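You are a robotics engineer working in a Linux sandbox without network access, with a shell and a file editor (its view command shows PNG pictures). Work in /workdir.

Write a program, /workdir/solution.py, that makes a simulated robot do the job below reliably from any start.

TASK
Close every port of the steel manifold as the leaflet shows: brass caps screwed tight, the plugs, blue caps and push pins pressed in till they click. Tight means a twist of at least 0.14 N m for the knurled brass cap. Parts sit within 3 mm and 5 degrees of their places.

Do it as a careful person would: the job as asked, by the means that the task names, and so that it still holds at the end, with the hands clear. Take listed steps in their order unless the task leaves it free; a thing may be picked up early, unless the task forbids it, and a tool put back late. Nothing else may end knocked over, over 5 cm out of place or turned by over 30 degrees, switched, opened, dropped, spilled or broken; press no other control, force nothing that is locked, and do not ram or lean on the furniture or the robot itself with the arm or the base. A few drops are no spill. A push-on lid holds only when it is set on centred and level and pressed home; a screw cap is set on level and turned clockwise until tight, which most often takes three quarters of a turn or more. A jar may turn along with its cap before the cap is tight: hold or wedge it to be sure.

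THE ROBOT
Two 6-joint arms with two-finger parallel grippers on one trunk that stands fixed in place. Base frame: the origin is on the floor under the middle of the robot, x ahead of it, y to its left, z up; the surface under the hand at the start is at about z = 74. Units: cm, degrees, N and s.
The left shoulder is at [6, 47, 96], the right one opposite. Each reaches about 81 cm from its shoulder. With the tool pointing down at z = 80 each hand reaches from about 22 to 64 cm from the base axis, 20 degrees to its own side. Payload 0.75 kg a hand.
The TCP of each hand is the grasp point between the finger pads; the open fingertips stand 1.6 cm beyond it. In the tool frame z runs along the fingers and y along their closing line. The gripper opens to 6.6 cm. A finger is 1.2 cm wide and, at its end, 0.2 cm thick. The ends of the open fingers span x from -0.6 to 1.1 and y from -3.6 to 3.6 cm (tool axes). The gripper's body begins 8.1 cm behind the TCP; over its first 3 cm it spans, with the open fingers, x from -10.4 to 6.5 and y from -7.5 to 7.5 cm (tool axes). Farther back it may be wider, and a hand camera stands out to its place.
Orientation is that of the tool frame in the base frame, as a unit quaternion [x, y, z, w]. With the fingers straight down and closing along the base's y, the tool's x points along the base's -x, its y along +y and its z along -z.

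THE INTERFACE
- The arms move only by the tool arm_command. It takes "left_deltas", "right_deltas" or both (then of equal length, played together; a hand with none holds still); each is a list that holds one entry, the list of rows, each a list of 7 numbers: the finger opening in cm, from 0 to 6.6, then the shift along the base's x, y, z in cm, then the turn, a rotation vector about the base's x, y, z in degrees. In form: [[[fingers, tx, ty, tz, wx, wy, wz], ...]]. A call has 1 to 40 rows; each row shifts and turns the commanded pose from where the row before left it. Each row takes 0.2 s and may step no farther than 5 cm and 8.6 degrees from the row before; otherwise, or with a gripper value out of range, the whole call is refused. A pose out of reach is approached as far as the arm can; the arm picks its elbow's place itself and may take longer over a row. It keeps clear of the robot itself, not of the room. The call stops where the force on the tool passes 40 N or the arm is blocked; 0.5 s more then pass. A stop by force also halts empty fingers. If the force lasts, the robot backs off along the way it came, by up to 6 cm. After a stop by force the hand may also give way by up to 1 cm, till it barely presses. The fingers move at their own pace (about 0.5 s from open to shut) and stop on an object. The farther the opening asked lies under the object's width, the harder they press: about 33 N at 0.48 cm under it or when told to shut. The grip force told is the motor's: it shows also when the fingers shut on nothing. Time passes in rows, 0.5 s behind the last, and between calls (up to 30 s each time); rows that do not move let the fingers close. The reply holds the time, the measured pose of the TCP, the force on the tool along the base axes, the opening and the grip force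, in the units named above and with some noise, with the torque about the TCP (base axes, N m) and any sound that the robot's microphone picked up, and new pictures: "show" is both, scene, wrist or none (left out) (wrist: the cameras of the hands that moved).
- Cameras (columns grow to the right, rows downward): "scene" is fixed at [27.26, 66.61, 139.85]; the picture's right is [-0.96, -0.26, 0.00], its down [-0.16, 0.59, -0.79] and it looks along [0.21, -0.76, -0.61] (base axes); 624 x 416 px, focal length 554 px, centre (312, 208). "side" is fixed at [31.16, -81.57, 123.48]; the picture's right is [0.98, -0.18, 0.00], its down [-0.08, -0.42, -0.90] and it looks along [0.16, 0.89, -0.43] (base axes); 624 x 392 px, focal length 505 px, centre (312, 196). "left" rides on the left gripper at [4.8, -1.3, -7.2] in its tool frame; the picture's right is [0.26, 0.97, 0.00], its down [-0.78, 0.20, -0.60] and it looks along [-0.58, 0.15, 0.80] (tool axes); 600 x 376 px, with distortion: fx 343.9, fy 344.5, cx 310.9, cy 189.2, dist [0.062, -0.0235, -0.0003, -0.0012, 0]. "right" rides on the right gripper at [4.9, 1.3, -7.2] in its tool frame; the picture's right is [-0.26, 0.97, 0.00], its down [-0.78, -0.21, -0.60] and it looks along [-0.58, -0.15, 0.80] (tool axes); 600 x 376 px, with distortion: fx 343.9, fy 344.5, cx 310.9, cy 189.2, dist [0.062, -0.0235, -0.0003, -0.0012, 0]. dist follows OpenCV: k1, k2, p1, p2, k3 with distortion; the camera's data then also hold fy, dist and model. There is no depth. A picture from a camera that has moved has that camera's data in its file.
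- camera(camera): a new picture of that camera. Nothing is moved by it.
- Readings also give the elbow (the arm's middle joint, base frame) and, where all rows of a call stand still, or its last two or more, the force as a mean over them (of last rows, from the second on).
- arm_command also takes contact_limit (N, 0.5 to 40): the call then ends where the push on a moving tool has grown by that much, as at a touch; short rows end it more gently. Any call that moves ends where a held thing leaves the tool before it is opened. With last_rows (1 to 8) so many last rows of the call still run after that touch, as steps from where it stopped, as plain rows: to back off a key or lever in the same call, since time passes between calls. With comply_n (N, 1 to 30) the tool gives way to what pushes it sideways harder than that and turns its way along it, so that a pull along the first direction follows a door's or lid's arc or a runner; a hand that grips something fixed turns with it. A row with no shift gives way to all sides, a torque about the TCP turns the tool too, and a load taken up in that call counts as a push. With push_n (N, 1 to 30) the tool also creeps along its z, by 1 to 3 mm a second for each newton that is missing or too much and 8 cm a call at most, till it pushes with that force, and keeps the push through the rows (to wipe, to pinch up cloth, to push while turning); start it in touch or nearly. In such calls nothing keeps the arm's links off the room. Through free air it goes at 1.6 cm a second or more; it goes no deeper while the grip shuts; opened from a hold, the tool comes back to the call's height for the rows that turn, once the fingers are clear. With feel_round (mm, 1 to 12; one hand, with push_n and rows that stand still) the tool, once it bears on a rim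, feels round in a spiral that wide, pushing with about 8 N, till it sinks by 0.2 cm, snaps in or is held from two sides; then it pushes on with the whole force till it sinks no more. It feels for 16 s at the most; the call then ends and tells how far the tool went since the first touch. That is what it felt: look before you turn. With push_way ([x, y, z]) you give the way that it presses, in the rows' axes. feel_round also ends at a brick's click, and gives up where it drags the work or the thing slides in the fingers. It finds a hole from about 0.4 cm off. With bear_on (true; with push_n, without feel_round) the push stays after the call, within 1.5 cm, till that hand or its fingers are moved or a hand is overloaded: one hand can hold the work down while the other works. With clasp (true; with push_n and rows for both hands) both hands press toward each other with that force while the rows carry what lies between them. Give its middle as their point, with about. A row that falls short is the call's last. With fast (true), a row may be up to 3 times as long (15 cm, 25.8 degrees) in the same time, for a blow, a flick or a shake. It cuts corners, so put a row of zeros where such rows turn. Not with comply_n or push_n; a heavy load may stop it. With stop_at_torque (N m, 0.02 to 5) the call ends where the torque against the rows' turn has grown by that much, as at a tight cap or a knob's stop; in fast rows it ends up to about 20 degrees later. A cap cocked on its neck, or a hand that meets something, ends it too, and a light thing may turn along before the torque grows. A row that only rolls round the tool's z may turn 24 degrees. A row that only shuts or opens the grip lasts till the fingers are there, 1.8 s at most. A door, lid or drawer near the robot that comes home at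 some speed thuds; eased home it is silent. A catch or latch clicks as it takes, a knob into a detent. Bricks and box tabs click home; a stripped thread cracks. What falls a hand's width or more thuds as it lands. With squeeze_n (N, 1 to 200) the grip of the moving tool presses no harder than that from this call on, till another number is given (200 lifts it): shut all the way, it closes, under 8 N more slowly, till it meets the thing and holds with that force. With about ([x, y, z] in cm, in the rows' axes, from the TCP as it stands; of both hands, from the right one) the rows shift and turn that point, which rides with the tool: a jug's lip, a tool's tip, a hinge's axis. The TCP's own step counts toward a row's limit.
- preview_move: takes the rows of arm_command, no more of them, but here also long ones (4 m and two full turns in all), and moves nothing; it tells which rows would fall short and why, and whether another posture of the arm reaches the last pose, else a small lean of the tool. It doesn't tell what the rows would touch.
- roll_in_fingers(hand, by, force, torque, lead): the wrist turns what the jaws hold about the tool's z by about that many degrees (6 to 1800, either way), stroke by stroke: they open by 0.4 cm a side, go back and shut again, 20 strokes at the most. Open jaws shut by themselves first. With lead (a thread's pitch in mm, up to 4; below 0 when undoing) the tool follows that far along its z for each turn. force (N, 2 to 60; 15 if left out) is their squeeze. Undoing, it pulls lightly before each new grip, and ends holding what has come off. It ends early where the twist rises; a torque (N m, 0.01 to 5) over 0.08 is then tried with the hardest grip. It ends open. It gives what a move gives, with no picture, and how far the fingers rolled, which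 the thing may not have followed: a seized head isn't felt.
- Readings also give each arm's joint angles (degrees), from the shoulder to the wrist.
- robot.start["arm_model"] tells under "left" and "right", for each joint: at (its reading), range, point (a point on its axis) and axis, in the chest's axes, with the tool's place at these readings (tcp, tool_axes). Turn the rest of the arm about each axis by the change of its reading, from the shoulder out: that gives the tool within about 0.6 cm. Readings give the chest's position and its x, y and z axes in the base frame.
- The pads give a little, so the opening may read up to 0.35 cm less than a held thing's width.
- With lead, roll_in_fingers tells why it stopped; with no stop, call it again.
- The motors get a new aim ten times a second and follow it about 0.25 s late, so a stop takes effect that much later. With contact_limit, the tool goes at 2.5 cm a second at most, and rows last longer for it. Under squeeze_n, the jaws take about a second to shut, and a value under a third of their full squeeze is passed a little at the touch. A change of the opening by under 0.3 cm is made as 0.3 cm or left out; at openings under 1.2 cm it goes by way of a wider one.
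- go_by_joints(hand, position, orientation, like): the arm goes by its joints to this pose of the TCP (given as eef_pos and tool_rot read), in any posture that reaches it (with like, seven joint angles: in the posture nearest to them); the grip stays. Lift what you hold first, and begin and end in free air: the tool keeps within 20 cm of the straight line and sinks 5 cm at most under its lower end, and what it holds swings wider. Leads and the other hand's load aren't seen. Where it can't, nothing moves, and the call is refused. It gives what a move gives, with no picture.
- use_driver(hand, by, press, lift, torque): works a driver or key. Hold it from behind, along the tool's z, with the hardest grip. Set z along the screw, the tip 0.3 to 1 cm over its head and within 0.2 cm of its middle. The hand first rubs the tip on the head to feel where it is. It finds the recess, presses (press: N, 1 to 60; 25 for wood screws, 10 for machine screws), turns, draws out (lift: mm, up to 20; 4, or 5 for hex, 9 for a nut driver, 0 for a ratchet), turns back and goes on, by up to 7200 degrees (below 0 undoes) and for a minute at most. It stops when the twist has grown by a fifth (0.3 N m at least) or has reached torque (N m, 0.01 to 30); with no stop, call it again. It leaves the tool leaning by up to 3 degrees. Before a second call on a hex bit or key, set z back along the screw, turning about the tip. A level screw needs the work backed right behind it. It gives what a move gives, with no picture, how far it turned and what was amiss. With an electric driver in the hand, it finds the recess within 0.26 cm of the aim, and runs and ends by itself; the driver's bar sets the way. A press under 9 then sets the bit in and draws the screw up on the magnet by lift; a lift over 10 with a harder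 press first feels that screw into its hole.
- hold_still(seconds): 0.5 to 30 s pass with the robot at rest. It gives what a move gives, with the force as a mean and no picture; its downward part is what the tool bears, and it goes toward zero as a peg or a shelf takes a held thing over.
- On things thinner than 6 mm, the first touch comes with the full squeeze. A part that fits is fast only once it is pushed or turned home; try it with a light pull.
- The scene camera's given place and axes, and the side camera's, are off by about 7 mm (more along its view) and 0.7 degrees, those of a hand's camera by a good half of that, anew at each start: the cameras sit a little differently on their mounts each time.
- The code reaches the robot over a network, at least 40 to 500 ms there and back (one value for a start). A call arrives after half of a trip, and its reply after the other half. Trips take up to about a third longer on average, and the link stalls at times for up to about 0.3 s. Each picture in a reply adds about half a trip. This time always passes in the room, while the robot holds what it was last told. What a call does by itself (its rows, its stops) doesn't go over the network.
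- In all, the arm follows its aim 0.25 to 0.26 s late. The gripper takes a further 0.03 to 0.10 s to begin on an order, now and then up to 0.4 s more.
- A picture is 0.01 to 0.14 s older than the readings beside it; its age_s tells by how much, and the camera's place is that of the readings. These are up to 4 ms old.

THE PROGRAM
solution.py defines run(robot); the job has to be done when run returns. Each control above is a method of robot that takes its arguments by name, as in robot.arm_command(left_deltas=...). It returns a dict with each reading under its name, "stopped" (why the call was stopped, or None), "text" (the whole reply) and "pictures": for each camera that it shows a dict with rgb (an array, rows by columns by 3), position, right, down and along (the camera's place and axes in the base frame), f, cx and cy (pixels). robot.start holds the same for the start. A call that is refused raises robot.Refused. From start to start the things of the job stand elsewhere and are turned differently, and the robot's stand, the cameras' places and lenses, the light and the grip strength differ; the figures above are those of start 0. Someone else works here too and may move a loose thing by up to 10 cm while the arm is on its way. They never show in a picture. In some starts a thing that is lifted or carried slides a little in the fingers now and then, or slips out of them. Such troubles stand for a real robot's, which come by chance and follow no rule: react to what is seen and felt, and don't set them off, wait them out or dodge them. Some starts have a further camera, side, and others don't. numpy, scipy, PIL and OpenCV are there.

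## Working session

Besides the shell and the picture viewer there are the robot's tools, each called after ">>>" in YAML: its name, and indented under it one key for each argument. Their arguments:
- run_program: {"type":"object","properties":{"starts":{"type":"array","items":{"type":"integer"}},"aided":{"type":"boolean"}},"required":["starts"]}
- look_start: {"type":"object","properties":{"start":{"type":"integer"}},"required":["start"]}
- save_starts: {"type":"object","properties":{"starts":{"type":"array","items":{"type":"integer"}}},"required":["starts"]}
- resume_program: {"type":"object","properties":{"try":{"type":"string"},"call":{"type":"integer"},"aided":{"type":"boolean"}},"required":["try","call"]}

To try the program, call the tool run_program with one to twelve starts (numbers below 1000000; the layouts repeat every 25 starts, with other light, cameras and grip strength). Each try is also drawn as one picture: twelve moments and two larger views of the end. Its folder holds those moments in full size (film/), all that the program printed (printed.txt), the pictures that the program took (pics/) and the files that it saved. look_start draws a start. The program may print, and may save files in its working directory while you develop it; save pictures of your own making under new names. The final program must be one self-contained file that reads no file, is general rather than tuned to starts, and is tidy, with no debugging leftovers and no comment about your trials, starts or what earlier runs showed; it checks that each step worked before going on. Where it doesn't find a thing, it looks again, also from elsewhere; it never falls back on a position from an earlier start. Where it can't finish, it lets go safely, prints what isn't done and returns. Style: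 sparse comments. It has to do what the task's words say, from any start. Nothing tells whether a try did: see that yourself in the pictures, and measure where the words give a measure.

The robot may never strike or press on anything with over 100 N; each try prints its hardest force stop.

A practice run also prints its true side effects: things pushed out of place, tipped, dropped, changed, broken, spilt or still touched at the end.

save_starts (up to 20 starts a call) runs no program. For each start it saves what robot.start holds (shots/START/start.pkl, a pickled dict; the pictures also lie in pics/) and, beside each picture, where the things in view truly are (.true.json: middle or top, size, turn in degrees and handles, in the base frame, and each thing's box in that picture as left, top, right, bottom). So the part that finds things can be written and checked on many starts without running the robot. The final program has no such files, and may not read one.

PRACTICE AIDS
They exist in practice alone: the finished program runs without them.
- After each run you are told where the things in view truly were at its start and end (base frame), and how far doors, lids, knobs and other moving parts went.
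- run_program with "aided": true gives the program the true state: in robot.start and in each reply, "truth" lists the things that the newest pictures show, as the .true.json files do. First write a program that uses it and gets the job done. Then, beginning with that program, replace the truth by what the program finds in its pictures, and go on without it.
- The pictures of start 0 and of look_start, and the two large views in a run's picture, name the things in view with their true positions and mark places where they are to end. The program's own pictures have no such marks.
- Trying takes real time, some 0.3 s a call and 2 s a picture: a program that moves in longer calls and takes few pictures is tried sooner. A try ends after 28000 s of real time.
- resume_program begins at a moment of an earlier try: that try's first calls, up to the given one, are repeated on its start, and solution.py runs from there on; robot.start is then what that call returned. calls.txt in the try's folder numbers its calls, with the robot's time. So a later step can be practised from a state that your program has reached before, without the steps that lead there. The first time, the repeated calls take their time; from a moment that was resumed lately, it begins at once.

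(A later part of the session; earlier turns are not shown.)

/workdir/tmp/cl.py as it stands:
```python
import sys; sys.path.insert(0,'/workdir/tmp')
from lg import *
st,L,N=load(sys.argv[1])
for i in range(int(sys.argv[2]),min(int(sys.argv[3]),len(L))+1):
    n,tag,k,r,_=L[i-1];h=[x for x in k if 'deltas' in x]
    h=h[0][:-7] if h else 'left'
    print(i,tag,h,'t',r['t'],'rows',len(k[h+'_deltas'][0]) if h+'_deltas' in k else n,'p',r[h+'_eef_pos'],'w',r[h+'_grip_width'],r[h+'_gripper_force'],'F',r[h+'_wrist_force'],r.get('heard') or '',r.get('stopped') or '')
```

>>> run_program:
  starts: [205,206,207,208]
  aided: true

```text
start 205: the program ran to its end; ended at 1371 s after 596 calls; force stops 0; side effects: none; picture: runs/028_start205/film.png
truly, at the start (base frame, cm): valve face cover middle [55.8, 24.7, 74.7], turned -88.0 degrees; large port plug middle [63.2, -14.4, 75.3], turned -77.0 degrees; large port plug middle [62.8, -29.3, 75.3], turned -94.0 degrees; small port plug middle [53.6, -17.0, 75.3], turned -68.0 degrees; small port plug middle [42.7, -24.9, 75.3], turned -128.0 degrees; small port plug middle [55.1, -31.4, 75.3], turned -100.0 degrees; thread cap middle [45.2, -9.2, 74.8], turned -71.0 degrees; thread cap middle [49.7, -29.6, 74.8], turned -90.0 degrees; knurled brass cap middle [44.3, 21.1, 74.9], turned -114.0 degrees; knurled brass cap middle [48.6, 26.6, 74.9], turned -54.0 degrees; push pin middle [71.5, 26.4, 76.2], turned -89.0 degrees; push pin middle [71.6, 22.0, 76.2], turned -89.0 degrees; steel manifold middle [55.7, 1.0, 77.3], turned -90.0 degrees; push pin holder middle [71.5, 24.2, 75.3], turned -89.0 degrees
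truly, at the end (base frame, cm): valve face cover middle [55.8, 24.7, 74.7], turned -88.0 degrees; large port plug middle [63.2, -14.4, 75.3], turned -77.0 degrees; large port plug middle [62.8, -29.3, 75.3], turned -94.0 degrees; small port plug middle [53.6, -17.0, 75.3], turned -68.0 degrees; small port plug middle [42.7, -24.9, 75.3], turned -128.0 degrees; small port plug middle [55.1, -31.4, 75.3], turned -100.0 degrees; thread cap middle [45.2, -9.2, 74.8], turned -71.0 degrees; thread cap middle [49.7, -29.6, 74.8], turned -90.0 degrees; knurled brass cap middle [52.5, 10.6, 80.2], turned 32.0 degrees; knurled brass cap middle [52.5, -8.6, 80.8], turned -10.0 degrees; push pin middle [71.5, 26.4, 76.2], turned -89.0 degrees; push pin middle [71.6, 22.0, 76.2], turned -89.0 degrees
[71] TROUBLE drop at [50. 21. 86.]
[82] found 0.91 [50. 20. 74.] 0  [-0.05 -0.05 -0.02 t 0
[102] TROUBLE drop at [46. 19. 85.]
[113] found 0.9 [46. 19. 74.] 0  [-0.05 -0.   -0.02 t 0
[133] TROUBLE drop at [49. 15. 86.]
[144] found 0.91 [46. 17. 76.] 180  [-0.08 -0.02 -0.02 t 0
[181] found 0.86 [34.  5. 75.] 90  [-0.05 -0.06  0.05 t 0
[216] found 0.9 [35.  4. 74.] 0  [-0.01  0.   -0.02 t 0
[247] again M1 [ 0.17 -0.15  1.  ]
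[428] TROUBLE drop at [44. -4. 86.]
[439] found 0.9 [45. -3. 74.] 0  [-9.52  3.08 -0.02 t 0
[461] TROUBLE drop over port 1.1
[507] no plan brass cap []
[536] no plan brass cap []
[566] no plan brass cap []
[596] no plan brass cap []
FAILED no brass cap could be brought to its place
calls 596 cpu 69

start 206: the program ran to its end; ended at 1882 s after 938 calls; force stops 0; side effects: none; picture: runs/028_start206/film.png
truly, at the start (base frame, cm): valve face cover middle [55.3, 21.2, 74.7], turned -72.0 degrees; large port plug middle [65.5, -16.4, 75.3], turned -98.0 degrees; large port plug middle [67.8, -25.0, 75.3], turned -96.0 degrees; small port plug middle [49.6, -16.8, 75.3], turned -96.0 degrees; small port plug middle [57.3, -19.3, 75.3], turned -113.0 degrees; small port plug middle [68.1, -29.9, 75.3], turned -58.0 degrees; thread cap middle [37.0, -7.9, 74.8], turned -92.0 degrees; thread cap middle [36.2, -15.5, 74.8], turned -94.0 degrees; knurled brass cap middle [38.3, 15.3, 74.9], turned -55.0 degrees; knurled brass cap middle [39.9, 26.2, 74.9], turned -55.0 degrees; push pin middle [64.2, 21.3, 76.2], turned -94.0 degrees; push pin middle [64.0, 16.9, 76.2], turned -94.0 degrees; steel manifold middle [55.7, 1.0, 77.3], turned -90.0 degrees; push pin holder middle [64.1, 19.1, 75.3], turned -94.0 degrees
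truly, at the end (base frame, cm): valve face cover middle [58.6, 1.0, 79.2], turned 90.0 degrees; large port plug middle [65.5, -16.4, 75.3], turned -98.0 degrees; large port plug middle [67.8, -25.0, 75.3], turned -96.0 degrees; small port plug middle [49.6, -16.8, 75.3], turned -96.0 degrees; small port plug middle [57.3, -19.3, 75.3], turned -113.0 degrees; small port plug middle [68.1, -29.9, 75.3], turned -58.0 degrees; thread cap middle [37.0, -7.9, 74.8], turned -92.0 degrees; thread cap middle [36.2, -15.5, 74.8], turned -94.0 degrees; knurled brass cap middle [52.5, -8.6, 80.2], turned -141.0 degrees; knurled brass cap middle [52.5, 10.6, 80.2], turned 43.0 degrees; push pin middle [64.6, 21.5, 76.2], turned -88.0 degrees; push pin middle [64.9, 17.1, 76.2], turned -96.0 degrees
[58] TROUBLE the brass cap is no longer where it was
[69] found 0.91 [31. 21. 74.] 0  [-0.01 -0.21 -0.02 t 0
[89] TROUBLE drop at [49. 16. 86.]
[100] found 0.93 [50. 15. 74.] 0  [-0.03 -0.04 -0.02 t 0
[120] TROUBLE drop at [47. 14. 86.]
[131] found 0.87 [47. 15. 75.] 90  [-0.01 -0.09  0.05 t 0
[165] found 0.88 [39.  5. 75.] 90  [ 0.04 -0.02 -0.05 t 0
[201] found 0.91 [37.  8. 74.] 0  [-0.05 -0.13 -0.02 t 0
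[223] TROUBLE drop over port 4.0
[389] no plan brass cap []
[406] no plan brass cap [(array([61.63, 17.29, 74.01]), 0)]
[433] found 0.62 [61. 16. 75.] 90  [ 0.19  0.07 -0.05  90
[469] found 0.84 [37.  3. 75.] 90  [ 0.01 -0.02 -0.05 t 0
[505] found 0.91 [35.  6. 74.] 0  [-0.04 -0.14 -0.02 t 0
[526] TROUBLE drop at [43. -0. 86.]
[538] found 0.9 [43.  0. 74.] 0  [ 0.03 -0.08 -0.02 t 0
[559] TROUBLE drop at [48. -4. 86.]
[570] found 0.91 [40. -4. 74.] 0  [ 3.11  4.35 -0.02 t 0
[733] TROUBLE drop at [57.  9. 85.]
[748] found 0.87 [58.  7. 80.] 0  [-0.12  0.27  0.4  t 0
[798] TROUBLE drop at [48.  6. 85.]
[809] found 0.95 [50.  3. 79.] 0  [ 0.02 -0.03  0.   t 0
[888] TROUBLE drop at [36. 10. 84.]
[899] found 0.96 [38. 12. 74.] 0  [ 0.03 -0.06  0.   t 0
[938] doubts []
calls 938 cpu 124

start 207: the program ran to its end; ended at 1386 s after 577 calls; force stops 0; side effects: none; picture: runs/028_start207/film.png
truly, at the start (base frame, cm): valve face cover middle [58.7, 26.8, 74.7], turned -88.0 degrees; large port plug middle [65.2, -15.1, 75.3], turned -113.0 degrees; large port plug middle [62.7, -21.3, 75.3], turned -104.0 degrees; small port plug middle [43.0, -7.4, 75.3], turned -84.0 degrees; small port plug middle [54.6, -23.3, 75.3], turned -93.0 degrees; small port plug middle [48.6, -21.2, 75.3], turned -118.0 degrees; thread cap middle [44.7, -16.5, 74.8], turned -109.0 degrees; thread cap middle [46.0, -27.5, 74.8], turned -99.0 degrees; knurled brass cap middle [46.1, 20.2, 74.9], turned -87.0 degrees; knurled brass cap middle [50.6, 30.2, 74.9], turned -107.0 degrees; push pin middle [68.1, 25.5, 76.2], turned -93.0 degrees; push pin middle [67.9, 21.1, 76.2], turned -93.0 degrees; steel manifold middle [55.7, 1.0, 77.3], turned -90.0 degrees
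truly, at the end (base frame, cm): valve face cover middle [58.7, 26.8, 74.7], turned -88.0 degrees; large port plug middle [65.2, -15.1, 75.3], turned -113.0 degrees; large port plug middle [62.7, -21.3, 75.3], turned -104.0 degrees; small port plug middle [43.0, -7.4, 75.3], turned -84.0 degrees; small port plug middle [54.6, -23.3, 75.3], turned -93.0 degrees; small port plug middle [48.6, -21.2, 75.3], turned -118.0 degrees; thread cap middle [44.7, -16.5, 74.8], turned -109.0 degrees; thread cap middle [46.0, -27.5, 74.8], turned -99.0 degrees; knurled brass cap middle [52.3, 16.9, 74.9], turned -101.0 degrees; knurled brass cap middle [65.2, 23.8, 74.9], turned 97.0 degrees; push pin middle [68.5, 25.5, 76.2], turned -89.0 degrees; push pin middle [68.6, 21.1, 76.2], turned -94.0 degrees; push pin holder middle [68.6, 23.3, 75.3], turned -89.0 degrees; steel manifold middle [55.7, 1.0, 77.3], turned -90.0 degrees; leaflet middle [80.0, -4.1, 87.3], turned -92.0 degrees
 t 0
[220] TROUBLE the brass cap is no longer where it was
[231] found 0.77 [65. 24. 76.] 139  [ 0.78 -0.22 -0.51 t 0
[236] TROUBLE the brass cap is no longer where it was
[247] found 0.77 [65. 24. 76.] 139  [ 0.81 -0.19 -0.51 t 0
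[252] TROUBLE the brass cap is no longer where it was
[263] found 0.76 [65. 24. 76.] 135  [ 0.86 -0.18 -0.52 t 0
[268] TROUBLE the brass cap is no longer where it was
[279] found 0.75 [65. 24. 76.] 139  [ 0.81 -0.15 -0.51 t 0
[284] TROUBLE the brass cap is no longer where it was
[295] found 0.77 [65. 24. 76.] 139  [ 0.81 -0.16 -0.51 t 0
[300] TROUBLE the brass cap is no longer where it was
[311] found 0.76 [65. 24. 76.] 139  [ 0.81 -0.17 -0.51 t 0
[316] TROUBLE the brass cap is no longer where it was
[327] found 0.76 [65. 24. 76.] 135  [ 0.87 -0.18 -0.52 t 0
[332] TROUBLE the brass cap is no longer where it was
[343] found 0.76 [65. 24. 76.] 135  [ 0.84 -0.18 -0.52 t 0
[348] TROUBLE the brass cap is no longer where it was
[359] found 0.77 [65. 24. 76.] 139  [ 0.81 -0.2  -0.51 t 0
[367] TROUBLE the brass cap is no longer where it was
[378] found 0.77 [65. 24. 76.] 135  [ 0.86 -0.18 -0.52 t 0
[383] TROUBLE the brass cap is no longer where it was
[394] found 0.76 [65. 24. 76.] 139  [ 0.8  -0.2  -0.51 t 0
[399] TROUBLE the brass cap is no longer where it was
[410] found 0.76 [65. 24. 76.] 135  [ 0.85 -0.21 -0.52 t 0
[418] TROUBLE the brass cap is no longer where it was
[430] found 0.76 [65. 24. 76.] 139  [ 0.8  -0.17 -0.51 t 0
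[438] TROUBLE the brass cap is no longer where it was
[449] found 0.76 [65. 24. 76.] 139  [ 0.81 -0.16 -0.51 t 0
[457] TROUBLE the brass cap is no longer where it was
[468] found 0.76 [65. 24. 76.] 135  [ 0.85 -0.19 -0.52 t 0
[473] TROUBLE the brass cap is no longer where it was
[484] found 0.76 [65. 24. 76.] 139  [ 0.79 -0.18 -0.51 t 0
[489] TROUBLE the brass cap is no longer where it was
[500] found 0.76 [65. 24. 76.] 135  [ 0.84 -0.2  -0.52 t 0
[508] TROUBLE the brass cap is no longer where it was
[520] found 0.77 [65. 24. 76.] 135  [ 0.86 -0.19 -0.52 t 0
[528] TROUBLE the brass cap is no longer where it was
[540] found 0.77 [65. 24. 76.] 135  [ 0.85 -0.19 -0.52 t 0
[545] TROUBLE the brass cap is no longer where it was
[556] found 0.77 [65. 24. 76.] 135  [ 0.85 -0.2  -0.52 t 0
[561] TROUBLE the brass cap is no longer where it was
[572] found 0.77 [65. 24. 76.] 139  [ 0.79 -0.2  -0.51 t 0
[577] TROUBLE the brass cap is no longer where it was
FAILED no brass cap could be brought to its place
calls 577 cpu 233

start 208: the program ran to its end; ended at 2776 s after 1242 calls; force stops 0; side effects: none; picture: runs/028_start208/film.png
truly, at the start (base frame, cm): valve face cover middle [50.3, 26.2, 74.7], turned -122.0 degrees; large port plug middle [65.7, -12.2, 75.3], turned -80.0 degrees; large port plug middle [64.7, -29.9, 75.3], turned -110.0 degrees; small port plug middle [54.9, -15.5, 75.3], turned -127.0 degrees; small port plug middle [46.6, -19.8, 75.3], turned -55.0 degrees; small port plug middle [57.2, -27.1, 75.3], turned -91.0 degrees; thread cap middle [45.9, -12.0, 74.8], turned -125.0 degrees; thread cap middle [38.4, -19.9, 74.8], turned -55.0 degrees; knurled brass cap middle [36.9, 7.0, 74.9], turned -68.0 degrees; knurled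 brass cap middle [60.7, 30.8, 74.9], turned -124.0 degrees; push pin middle [70.9, 24.7, 76.2], turned -108.0 degrees; push pin middle [69.6, 20.5, 76.2], turned -108.0 degrees; steel manifold middle [55.7, 1.0, 77.3], turned -90.0 degrees; push pin holder middle [70.3, 22.6, 75.3], turned -108.0 degrees
truly, at the end (base frame, cm): valve face cover middle [48.6, 28.2, 76.4], turned -120.0 degrees; large port plug middle [65.7, -12.2, 75.3], turned -80.0 degrees; large port plug middle [64.7, -29.9, 75.3], turned -110.0 degrees; small port plug middle [54.9, -15.5, 75.3], turned -127.0 degrees; small port plug middle [46.6, -19.8, 75.3], turned -55.0 degrees; small port plug middle [57.2, -27.1, 75.3], turned -91.0 degrees; thread cap middle [45.9, -12.0, 74.8], turned -125.0 degrees; thread cap middle [38.4, -19.9, 74.8], turned -55.0 degrees; knurled brass cap middle [52.5, -8.6, 80.2], turned -149.0 degrees; knurled brass cap middle [52.5, 10.6, 80.2], turned -101.0 degrees; push pin middle [70.9, 24.7, 76.2], turned -108.0 degrees; push pin middle [69.6, 20.5, 76.2], turned -108.0 degrees; push pin holder middle [70.3, 22.6, 75.3], turned -108.0 degrees; steel manifold middle [55.7, 1.0, 77.3], turned -90.0 degrees
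over is no longer where it was
[865] found 0.72 [46. 29. 78.] 56  [ 1.58  0.02 -2.25 t 0
[871] TROUBLE the cover is no longer where it was
[882] found 0.73 [46. 29. 78.] 56  [ 1.58  0.05 -2.25 t 0
[889] TROUBLE the cover is no longer where it was
[900] found 0.72 [46. 29. 78.] 56  [ 1.59  0.01 -2.25 t 0
[907] TROUBLE the cover is no longer where it was
[918] found 0.73 [46. 29. 78.] 56  [ 1.58  0.01 -2.25 t 0
[924] TROUBLE the cover is no longer where it was
[935] found 0.72 [46. 29. 78.] 56  [ 1.57  0.03 -2.25 t 0
[941] TROUBLE the cover is no longer where it was
[952] found 0.73 [46. 29. 78.] 56  [ 1.57  0.02 -2.25 t 0
[959] TROUBLE the cover is no longer where it was
[970] found 0.72 [46. 29. 78.] 56  [ 1.58 -0.01 -2.25 t 0
[976] TROUBLE the cover is no longer where it was
[987] found 0.72 [46. 29. 78.] 56  [ 1.57  0.01 -2.25 t 0
[993] TROUBLE the cover is no longer where it was
[1004] found 0.73 [46. 29. 78.] 56  [ 1.56  0.04 -2.25 t 0
[1011] TROUBLE the cover is no longer where it was
[1022] found 0.72 [46. 29. 78.] 56  [ 1.6   0.04 -2.25 t 0
[1029] TROUBLE the cover is no longer where it was
[1040] found 0.73 [46. 29. 78.] 56  [ 1.61  0.01 -2.25 t 0
[1047] TROUBLE the cover is no longer where it was
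[1058] found 0.73 [46. 29. 78.] 56  [ 1.59  0.02 -2.25 t 0
[1065] TROUBLE the cover is no longer where it was
[1076] found 0.72 [46. 29. 78.] 56  [ 1.57  0.02 -2.25 t 0
[1083] TROUBLE the cover is no longer where it was
[1094] found 0.73 [46. 29. 78.] 56  [ 1.56  0.01 -2.25 t 0
[1100] TROUBLE the cover is no longer where it was
[1111] found 0.73 [46. 29. 78.] 56  [ 1.58  0.03 -2.25 t 0
[1117] TROUBLE the cover is no longer where it was
[1128] found 0.73 [46. 29. 78.] 56  [ 1.58  0.03 -2.25 t 0
[1135] TROUBLE the cover is no longer where it was
[1146] found 0.73 [46. 29. 78.] 56  [ 1.58  0.   -2.25 t 0
[1153] TROUBLE the cover is no longer where it was
[1164] found 0.73 [46. 29. 78.] 56  [ 1.58  0.01 -2.25 t 0
[1171] TROUBLE the cover is no longer where it was
[1182] found 0.73 [46. 29. 78.] 56  [ 1.58  0.01 -2.25 t 0
[1189] TROUBLE the cover is no longer where it was
[1200] found 0.73 [46. 29. 78.] 56  [ 1.57  0.01 -2.25 t 0
[1207] TROUBLE the cover is no longer where it was
[1218] found 0.72 [46. 29. 78.] 56  [ 1.59  0.06 -2.25 t 0
[1224] TROUBLE the cover is no longer where it was
[1235] found 0.73 [46. 29. 78.] 56  [ 1.58 -0.01 -2.25 t 0
[1242] TROUBLE the cover is no longer where it was
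FAILED no cover could be brought to its place
calls 1242 cpu 324
```

```bash
cd /workdir; tmp/sd 28_205 461 510 | head -40; python3 tmp/lg.py 28_205 3 0.8 462-480 && echo ok
```

```text
[461] TROUBLE drop over port 1.1
[461] recover right [52.37 -8.6 87.29] 0.0
[474] pose 80.54 79.85 (216, np.int64(124)) 0.46 90 0.37
[474] examined brass cap 3 0.46 [52.94 -8.27 81.82] 124.0 -144.0 TRUE-me [-0.05 -0.03 -0.56] z[79.9, 81.7] yaw -10.0 tilt 0
[484] pose 80.49 79.85 (236, np.int64(124)) 0.47 90 0.38
[484] examined brass cap 3 0.47 [52.71 -8.1 81.82] 124.0 -124.0 TRUE-me [-0.01 -0.02 -0.56] z[79.9, 81.7] yaw -10.0 tilt 0
[507] no plan brass cap []
ok
```

View /workdir/tmp/a.png

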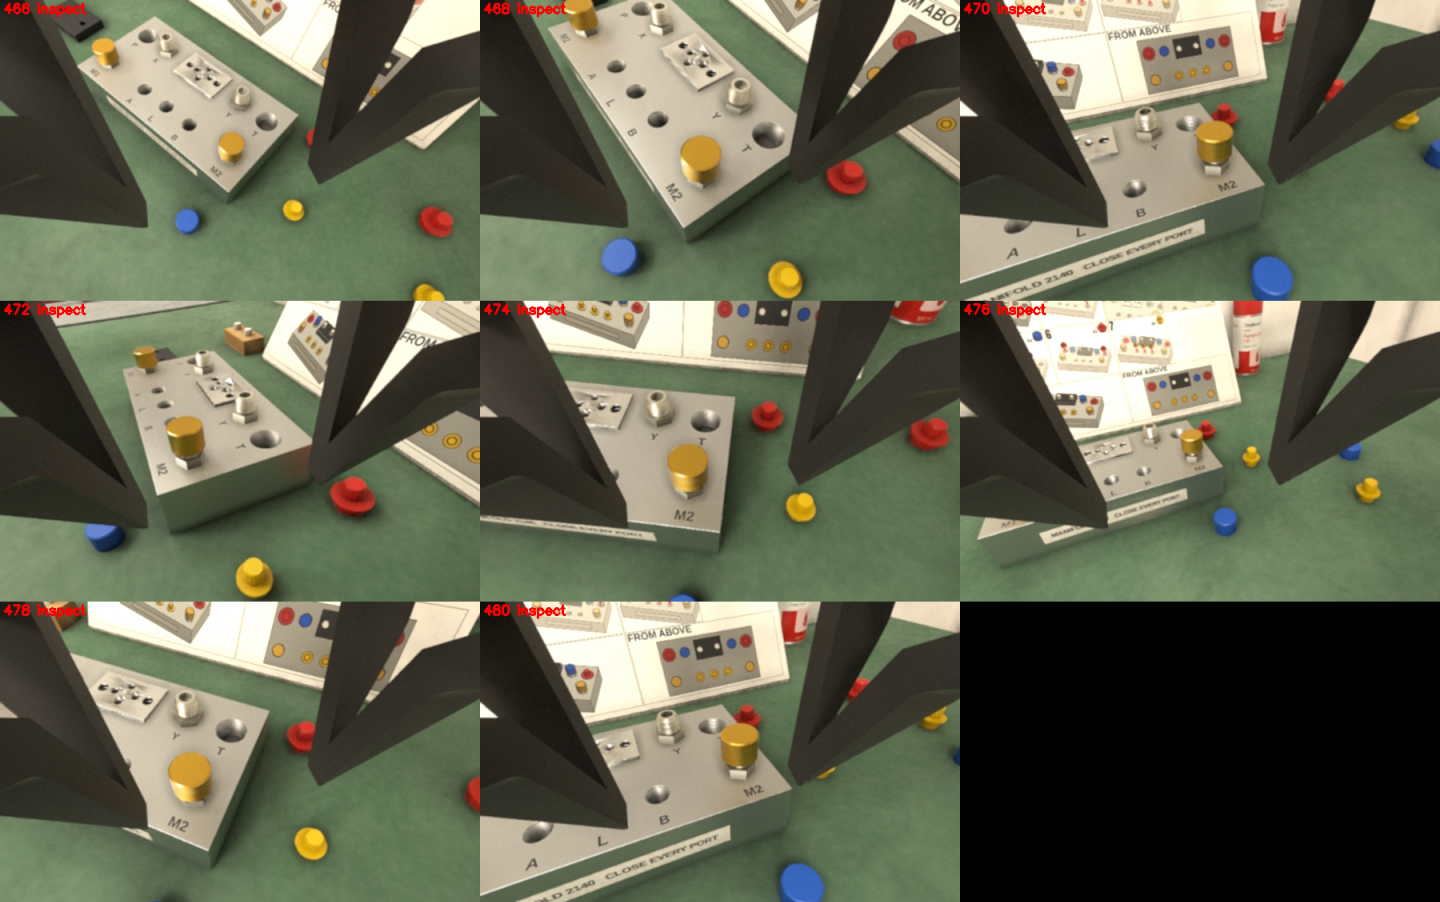

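```bash
cd /workdir; tmp/sd 28_207 0 232 "TROUBLE|found|examined|pose|gone|PLAN|no plan" | head -50; python3 tmp/lg.py 28_207 3 0.8 218-236 && cp tmp/a.png tmp/b.png; tmp/sd 28_208 0 870 "TROUBLE|found|examined|pose|gone|no plan" | tail -32 | head -24; python3 tmp/lg.py 28_208 3 0.8 856-871 && echo ok
```

```text
[50] PLAN brass cap 2.06 left 12.0 0.0 [45.52 19.88 73.96] None
[58] TROUBLE the brass cap is no longer where it was
[69] pose 73.7 74.0 (8, np.int64(0)) 0.93 0 0.93
[69] examined brass cap 3 0.93 [52.32 16.84 74.] 0.0 0.0 TRUE-me [0.03 -0.04 -0.02] z[74.0, 75.8] yaw -100.0 tilt 0
[69] found 0.93 [52. 17. 74.] 0 [0.03 -0.04 -0.02 t 0
[69] PLAN brass cap 2.06 left 12.0 0.0 [50.12 29.85 73.96] None
[91] TROUBLE drop over port 1.2
[102] pose 74.01 74.0 (0, np.int64(0)) 0.92 0 0.92
[102] examined brass cap 3 0.92 [55.32 17.75 74.] 0.0 0.0 TRUE-me [0.03 -0.03 -0.02] z[74.0, 75.8] yaw 31.0 tilt 0
[102] found 0.92 [55. 18. 74.] 0 [0.03 -0.03 -0.02 t 0
[102] PLAN brass cap 3.06 left 12.0 0.0 [55.32 17.75 74.] None
[122] TROUBLE drop at [54. 14. 86.]
[135] pose 73.25 74.0 (168, np.int64(135)) 0.77 90 0.69
[135] examined brass cap 3 0.77 [64.78 23.96 76.08] 135.0 168.0 TRUE-me [0.87 -0.22 -0.52] z[74.0, 75.8] yaw 97.0 tilt 180
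[135] found 0.77 [65. 24. 76.] 135 [0.87 -0.22 -0.52 t 0
[135] PLAN brass cap 1.51 left 105.0 0.0 [64.78 23.96 76.08] (array([35.86, 6.31, 75.25]), 90.0)
[140] TROUBLE the brass cap is no longer where it was
[151] pose 73.21 74.0 (168, np.int64(135)) 0.76 90 0.67
[151] examined brass cap 3 0.76 [64.78 23.96 76.08] 135.0 168.0 TRUE-me [0.87 -0.22 -0.52] z[74.0, 75.8] yaw 97.0 tilt 180
[151] found 0.76 [65. 24. 76.] 135 [0.87 -0.22 -0.52 t 0
[151] PLAN brass cap 1.54 left 105.0 0.0 [64.78 23.96 76.08] (array([35.86, 6.31, 75.25]), 90.0)
[156] TROUBLE the brass cap is no longer where it was
[167] pose 73.24 74.0 (172, np.int64(135)) 0.77 90 0.68
[167] examined brass cap 3 0.77 [64.8 23.95 76.08] 135.0 172.0 TRUE-me [0.85 -0.16 -0.52] z[74.0, 75.8] yaw 97.0 tilt 180
[167] found 0.77 [65. 24. 76.] 135 [0.85 -0.16 -0.52 t 0
[167] PLAN brass cap 1.54 left 105.0 0.0 [64.8 23.95 76.08] (array([34.54, 5.2 , 75.25]), 90.0)
[172] TROUBLE the brass cap is no longer where it was
[183] pose 73.25 74.0 (172, np.int64(135)) 0.76 90 0.67
[183] examined brass cap 3 0.76 [64.8 23.98 76.08] 135.0 172.0 TRUE-me [0.86 -0.19 -0.52] z[74.0, 75.8] yaw 97.0 tilt 180
[183] found 0.76 [65. 24. 76.] 135 [0.86 -0.19 -0.52 t 0
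[183] PLAN brass cap 1.56 left 105.0 0.0 [64.8 23.98 76.08] (array([35.92, 6. , 75.25]), 90.0)
[188] TROUBLE the brass cap is no longer where it was
[199] pose 73.23 74.0 (172, np.int64(135)) 0.77 90 0.67
[199] examined brass cap 3 0.77 [64.81 23.94 76.08] 135.0 172.0 TRUE-me [0.85 -0.15 -0.52] z[74.0, 75.8] yaw 97.0 tilt 180
[199] found 0.77 [65. 24. 76.] 135 [0.85 -0.15 -0.52 t 0
[199] PLAN brass cap 1.6 left 105.0 0.0 [64.81 23.94 76.08] (array([34.84, 5.09, 75.25]), 90.0)
[204] TROUBLE the brass cap is no longer where it was
[215] pose 73.26 74.0 (176, np.int64(139)) 0.76 180 0.71
[215] examined brass cap 3 0.76 [64.8 24.02 76.11] 139.0 176.0 TRUE-me [0.81 -0.18 -0.51] z[74.0, 75.8] yaw 97.0 tilt 180
[215] found 0.76 [65. 24. 76.] 139 [0.81 -0.18 -0.51 t 0
[215] PLAN brass cap 1.71 left 115.0 0.0 [64.8 24.02 76.11] (array([35.7 , 6.59, 75.25]), 90.0)
[220] TROUBLE the brass cap is no longer where it was
[231] pose 73.26 74.0 (168, np.int64(139)) 0.77 180 0.71
[231] examined brass cap 3 0.77 [64.83 23.97 76.11] 139.0 168.0 TRUE-me [0.78 -0.22 -0.51] z[74.0, 75.8] yaw 97.0 tilt 180
[231] found 0.77 [65. 24. 76.] 139 [0.78 -0.22 -0.51 t 0
[231] PLAN brass cap 1.75 left 105.0 0.0 [64.83 23.97 76.11] (array([34.84, 5.09, 75.25]), 90.0)
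[729] TROUBLE the left arm was stopped: stopped in row 4 (left hand): the held thing left the tool
[740] pose 75.34 75.38 (316, np.int64(56)) 0.72 90 0.54
[740] examined cover 3 0.72 [46.03 28.77 78.24] 56.0 -44.0 TRUE-me [1.59 0.03 -2.25] z[74.0, 78.7] yaw -120.0 tilt 90
[740] found 0.72 [46. 29. 78.] 56 [1.59 0.03 -2.25 t 0
[747] TROUBLE the cover is no longer where it was
[758] pose 75.38 75.38 (316, np.int64(56)) 0.72 90 0.54
[758] examined cover 3 0.72 [46.07 28.79 78.24] 56.0 -44.0 TRUE-me [1.56 0.01 -2.25] z[74.0, 78.7] yaw -120.0 tilt 90
[758] found 0.72 [46. 29. 78.] 56 [1.56 0.01 -2.25 t 0
[765] TROUBLE the cover is no longer where it was
[776] pose 75.39 75.38 (320, np.int64(56)) 0.73 90 0.55
[776] examined cover 3 0.73 [46.03 28.75 78.24] 56.0 -40.0 TRUE-me [1.57 0.02 -2.25] z[74.0, 78.7] yaw -120.0 tilt 90
[776] found 0.73 [46. 29. 78.] 56 [1.57 0.02 -2.25 t 0
[783] TROUBLE the cover is no longer where it was
[794] pose 75.37 75.38 (320, np.int64(56)) 0.72 90 0.55
[794] examined cover 3 0.72 [46.03 28.74 78.24] 56.0 -40.0 TRUE-me [1.57 0.03 -2.25] z[74.0, 78.7] yaw -120.0 tilt 90
[794] found 0.72 [46. 29. 78.] 56 [1.57 0.03 -2.25 t 0
[801] TROUBLE the cover is no longer where it was
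[812] pose 75.38 75.38 (320, np.int64(56)) 0.73 90 0.55
[812] examined cover 3 0.73 [46.01 28.73 78.24] 56.0 -40.0 TRUE-me [1.59 0.04 -2.25] z[74.0, 78.7] yaw -120.0 tilt 90
[812] found 0.73 [46. 29. 78.] 56 [1.59 0.04 -2.25 t 0
[818] TROUBLE the cover is no longer where it was
[829] pose 75.37 75.38 (320, np.int64(56)) 0.73 90 0.55
[829] examined cover 3 0.73 [46.02 28.76 78.24] 56.0 -40.0 TRUE-me [1.58 0. -2.25] z[74.0, 78.7] yaw -120.0 tilt 90
[829] found 0.73 [46. 29. 78.] 56 [1.58 0. -2.25 t 0
ok
```

View /workdir/tmp/b.png

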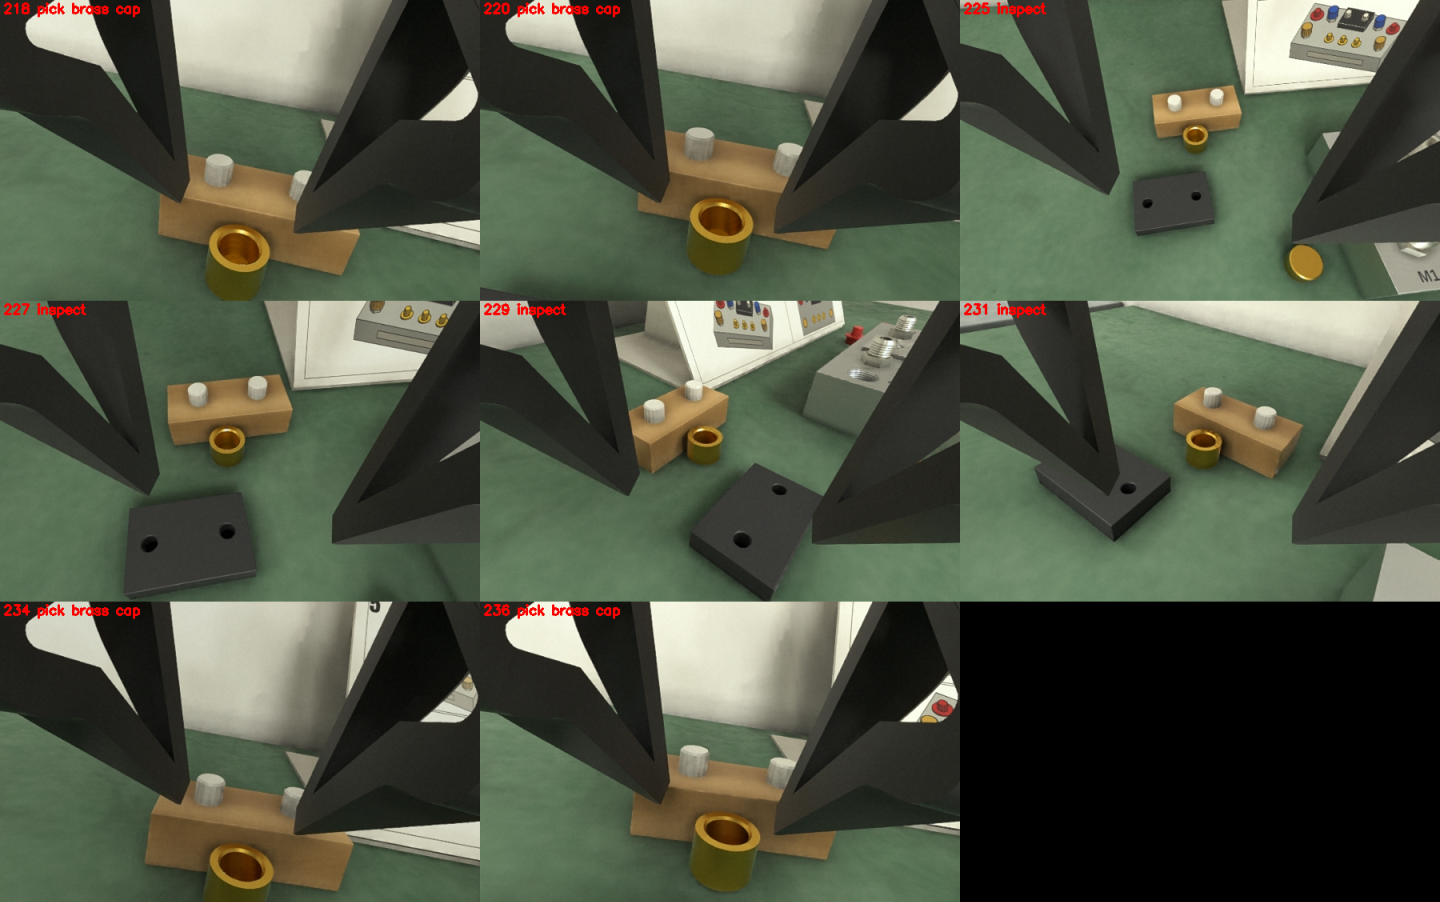

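View /workdir/tmp/a.png

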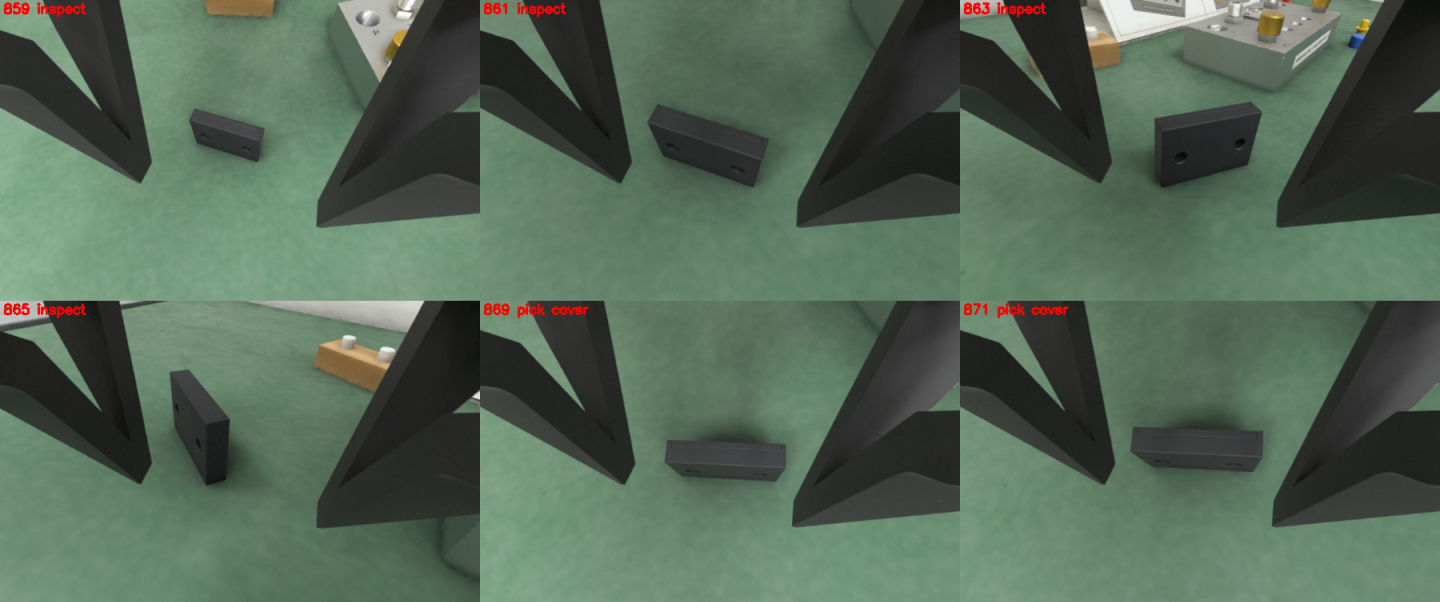

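```bash
cd /workdir; tmp/sd 28_208 700 741 | cut -c1-170; python3 tmp/cl.py 28_208 722 731; grep -l "left the tool" runs/*/said.txt runs/*/printed.txt 2>/dev/null | cut -d/ -f2 | sort -u
```

```text
[706] stroke 13 0.43 [0.06 -0.03 -0.03] [-5.84 -7.87 1.62] None
[706] twists 16 18 25 14 20 23 15 15 18 17 40 40 42 43
[711] SEATED M2 78 0.79 [0.06 -0.02 0.05] TRUE-me [-0.06 0.02 -0.07] z[79.3, 81.1] yaw -149.0 tilt 0
[711] PLAN cover 10.65 left 44.44 0.12 [49.9 26.32 73.98] None
[720] sink 1.7 118 0.9 [-0.02 -0.19 -0.04 -0. 0. -2.58] at [49.83 26.15 73.94] TRUE-me [-0.09 0.24 0.04] z[74.0, 75.4] yaw -122.0 tilt 0
[722] sink 0.7 113 0.75 [-0.02 0.01 -0.03 0. -0. 0.37] at [49.81 26.16 73.95] TRUE-me [-0.07 0.23 0.03] z[74.0, 75.4] yaw -122.0 tilt 0
[724] sink 0 106 0.71 [-0.03 -0.01 -0.02 0. -0. -0.04] at [49.78 26.15 73.96] TRUE-me [-0.04 0.24 0.02] z[74.0, 75.4] yaw -122.0 tilt 0
[726] gripped 4.64 off [0.11 -0.03 0.05] [0.28 0.05 -0.21]
[728] held 1 125 0.87 [-0. -0.01 -0.03 0.18 0.15 0.35] at [49.91 26.18 77.07] TRUE-me [-0.06 0.22 0.01] z[77.1, 78.5] yaw -122.0 tilt 0
[729] TROUBLE the left arm was stopped: stopped in row 4 (left hand): the held thing left the tool
[729] recover left [50.88 27.84 83.94] 0.0
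[740] pose 75.34 75.38 (316, np.int64(56)) 0.72 90 0.54
[740] examined cover 3 0.72 [46.03 28.77 78.24] 56.0 -44.0 TRUE-me [1.59 0.03 -2.25] z[74.0, 78.7] yaw -120.0 tilt 90
[740] found 0.72 [46. 29. 78.] 56 [1.59 0.03 -2.25 t 0
[740] PLAN cover 2.11 left 30.0 0.0 [46.03 28.77 78.24] (array([34.95, 0.08, 74.46]), 7.999999999999981)
722 pick cover left t 1439.6 rows 1 p [51.63, 28.05, 77.36] w 6.59 0.1 F [-10.3, 2.4, 3.2]  
723 pick cover left t 1440.9 rows 3 p [51.54, 27.93, 76.81] w 6.59 0.1 F [-9.3, 2.5, 3.3]  
724 pick cover left t 1441.7 rows 1 p [51.55, 27.92, 76.81] w 6.59 0.1 F [-9.7, 1.9, 4.3]  
725 pick cover left t 1443.2 rows 3 p [51.59, 27.91, 76.8] w 4.64 32.7 F [-3.8, 1.8, 3.9]  
726 pick cover left t 1444.6 rows 4 p [51.59, 27.9, 76.8] w 4.64 33.6 F [-3.8, 1.3, 3.3]  
727 pick cover left t 1446.6 rows 7 p [51.64, 27.9, 79.92] w 4.64 33.0 F [10.4, -0.6, -6.2]  
728 pick cover left t 1447.4 rows 1 p [51.62, 27.9, 79.94] w 4.64 32.6 F [7.5, -0.7, -5.3]  
729 pick cover left t 1449.4 rows 4 p [51.76, 27.83, 84.24] w 0.0 25.6 F [3.9, 0.1, -0.6]  stopped in row 4 (left hand): the held thing left the tool; the commanded pose is now the measured one
730 pick cover left t 1450.8 rows 3 p [51.75, 27.83, 84.23] w 1.12 0.0 F [4.1, 0.0, -0.7]  
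731 pick cover left t 1452.0 rows 3 p [51.75, 27.83, 84.23] w 1.12 0.1 F [2.3, -1.2, -0.2]  
015_start3
017_start3
019_start100
019_start106
028_start208
```

```bash
cd /workdir; for r in 15_3 17_3 19_100 19_106; do echo == $r; n=$(tmp/sd $r 0 9999 "left the tool" | head -1 | sed -E 's/^\[([0-9]+)\].*/\1/'); tmp/sd $r $((n-4)) $((n+16)) | cut -c1-160 | head -8; python3 tmp/cl.py $r $((n-2)) $n | cut -c1-150; done; grep -c . /dev/null; grep -l "does not sit in the fingers" runs/*/said.txt | cut -d/ -f2 | tr '\n' ' '
```

```text
== 15_3
[62] sink 0 79 0.72 [-0. 0.02 0.11 -0. -0. 0.] at [37.96 10.97 74.07] TRUE [37.9, 11.7, 74.9] z[74.0, 75.8] yaw -65.0 tilt 0
[64] gripped 2.41 off [0.04 0. -0.09] [0.07 -0.48 -0.]
[65] TROUBLE M1 the left arm was stopped: stopped in row 5 (left hand): the held thing left the tool
63 pick brass cap left t 107.9 rows 3 p [38.14, 11.5, 76.15] w 2.41 33.4 F [-0.5, 1.0, 1.7]  
64 pick brass cap left t 109.2 rows 4 p [38.13, 11.5, 76.14] w 2.41 33.2 F [-0.1, 1.4, 1.6]  
65 pick brass cap left t 111.2 rows 7 p [38.33, 11.3, 78.78] w 0.0 24.6 F [1.3, -1.6, 0.4]  stopped in row 5 (left hand): the held thing left the tool
== 17_3
[429] press 11 [-0.08 0.11 1.68] [9.55 -7.57 10.26] None
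[430] press 14 [0.12 -0.07 1.61] [-6.73 7.17 19.73] None
[431] press 17 [0.02 0.03 1.51] [7.97 -6.09 18.25] None
[432] press 20 [-0.23 0.29 0.52] [3.21 -2.1 24.89] None
[433] press 23 [-0.26 0.14 -0.34] [-2.86 3.42 28.12] stopped in row 4 (left hand): the held thing left the tool
[435] home False [-0.28 0.15 -0.33]
[438] right pin hole False 2 0.04 [-0.03 -0.03 0.16] TRUE-me [1.21 -1.58 0.22] z[78.1, 81.7] yaw 127.0 tilt 30
[438] PLAN left pin hole 7.3 left 36.0 [66.44 27.91 76.65] None
431 fit right pin hole left t 812.5 rows 4 p [57.42, -0.8, 83.21] w 1.26 32.8 F [6.8, -4.8, 16.8]  
432 fit right pin hole left t 813.9 rows 4 p [57.19, -0.56, 82.24] w 1.26 32.9 F [2.2, -1.3, 25.2]  
433 fit right pin hole left t 815.4 rows 4 p [57.14, -0.71, 81.37] w 0.0 25.8 F [3.4, -3.7, 2.1]  stopped in row 4 (left hand): the held thing left th
== 19_100
[64] gripped 2.41 off [-0.12 0. 0.06] [-0.01 -0.1 -0.03]
[66] held 1 49 0.61 [0.01 -0. -0.02 -0. -1.6 -0.] at [48.39 22.96 77.23] TRUE-me [0.09 -0.07 -0.08] z[77.2, 79.0] yaw -63.0 tilt 0
[68] TROUBLE M1 the left arm was stopped: stopped in row 8 (left hand): the held thing left the tool
[68] recover left [52.02 15.73 84.14] 0.0
[73] after ['TRUE-me [1.83 6.89 -10.19] z[74.0, 75.8] yaw -4.0 tilt 180']
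[73] PLAN M1 1.88 left 12.0 [35.65 11.2 73.97] None
[78] sink 3.2 72 0.77 [0.01 -0.06 -0. -0. -0. 0.] at [35.71 11.1 73.96] TRUE-me [-0.02 -0.04 -0.02] z[74.0, 75.8] yaw -79.0 tilt 0
[80] sink 1.7 73 0.74 [-0.02 -0.01 0.01 -0. -0. 0.] at [35.69 11.09 73.97] TRUE-me [-0.01 -0.03 -0.03] z[74.0, 75.8] yaw -79.0 tilt 0
66 pick brass cap left t 120.5 rows 1 p [48.3, 22.6, 79.38] w 2.41 23.3 F [0.5, 0.1, -6.4]  
67 fit M1 left t 121.7 rows 2 p [48.49, 22.47, 80.59] w 2.41 23.0 F [-0.5, 0.3, -6.0]  
68 fit M1 left t 124.5 rows 14 p [52.09, 15.33, 84.0] w 0.0 17.9 F [0.2, -0.4, -1.1]  stopped in row 8 (left hand): the held thing left the tool; the 
== 19_106
[214] sink 0 76 0.67 [0.02 0. 0.03 0. 0. 0.] at [37.22 1.76 74.08] TRUE-me [-0.04 -0. -0.05] z[74.0, 75.8] yaw -79.0 tilt 0
[216] gripped 2.4 off [0. -0. -0.02] [-0.07 -0.08 -0.23]
[217] TROUBLE M2 the right arm was stopped: stopped in row 7 (right hand): the held thing left the tool
[217] recover right [37.29 1.78 79.56] 0.0
[222] after ['TRUE-me [-0.8 0.67 -5.53] z[74.0, 75.8] yaw -81.0 tilt 0']
[222] PLAN M2 2.23 right 16.0 [36.57 2.43 74.05] None
[227] sink 3.2 75 0.75 [-0.06 0.02 -0.02 0. -0. -0.] at [36.53 2.43 74.03] TRUE-me [-0.05 0.02 0.] z[74.0, 75.8] yaw -81.0 tilt 0
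[229] sink 1.7 67 0.63 [-0.01 -0. -0.01 0. 0. -0.] at [36.53 2.43 74.04] TRUE-me [-0.04 0.02 -0.01] z[74.0, 75.8] yaw -81.0 tilt 0
215 pick brass cap right t 449.3 rows 3 p [37.69, 1.51, 76.26] w 2.4 32.3 F [-6.4, -9.1, 2.9]  
216 pick brass cap right t 450.8 rows 4 p [37.71, 1.52, 76.26] w 2.4 33.1 F [-5.6, -8.4, 2.5]  
217 pick brass cap right t 453.7 rows 7 p [37.75, 1.6, 79.43] w 0.0 25.4 F [-1.6, -0.8, 0.6]  stopped in row 7 (right hand): the held thing left the t
0
```

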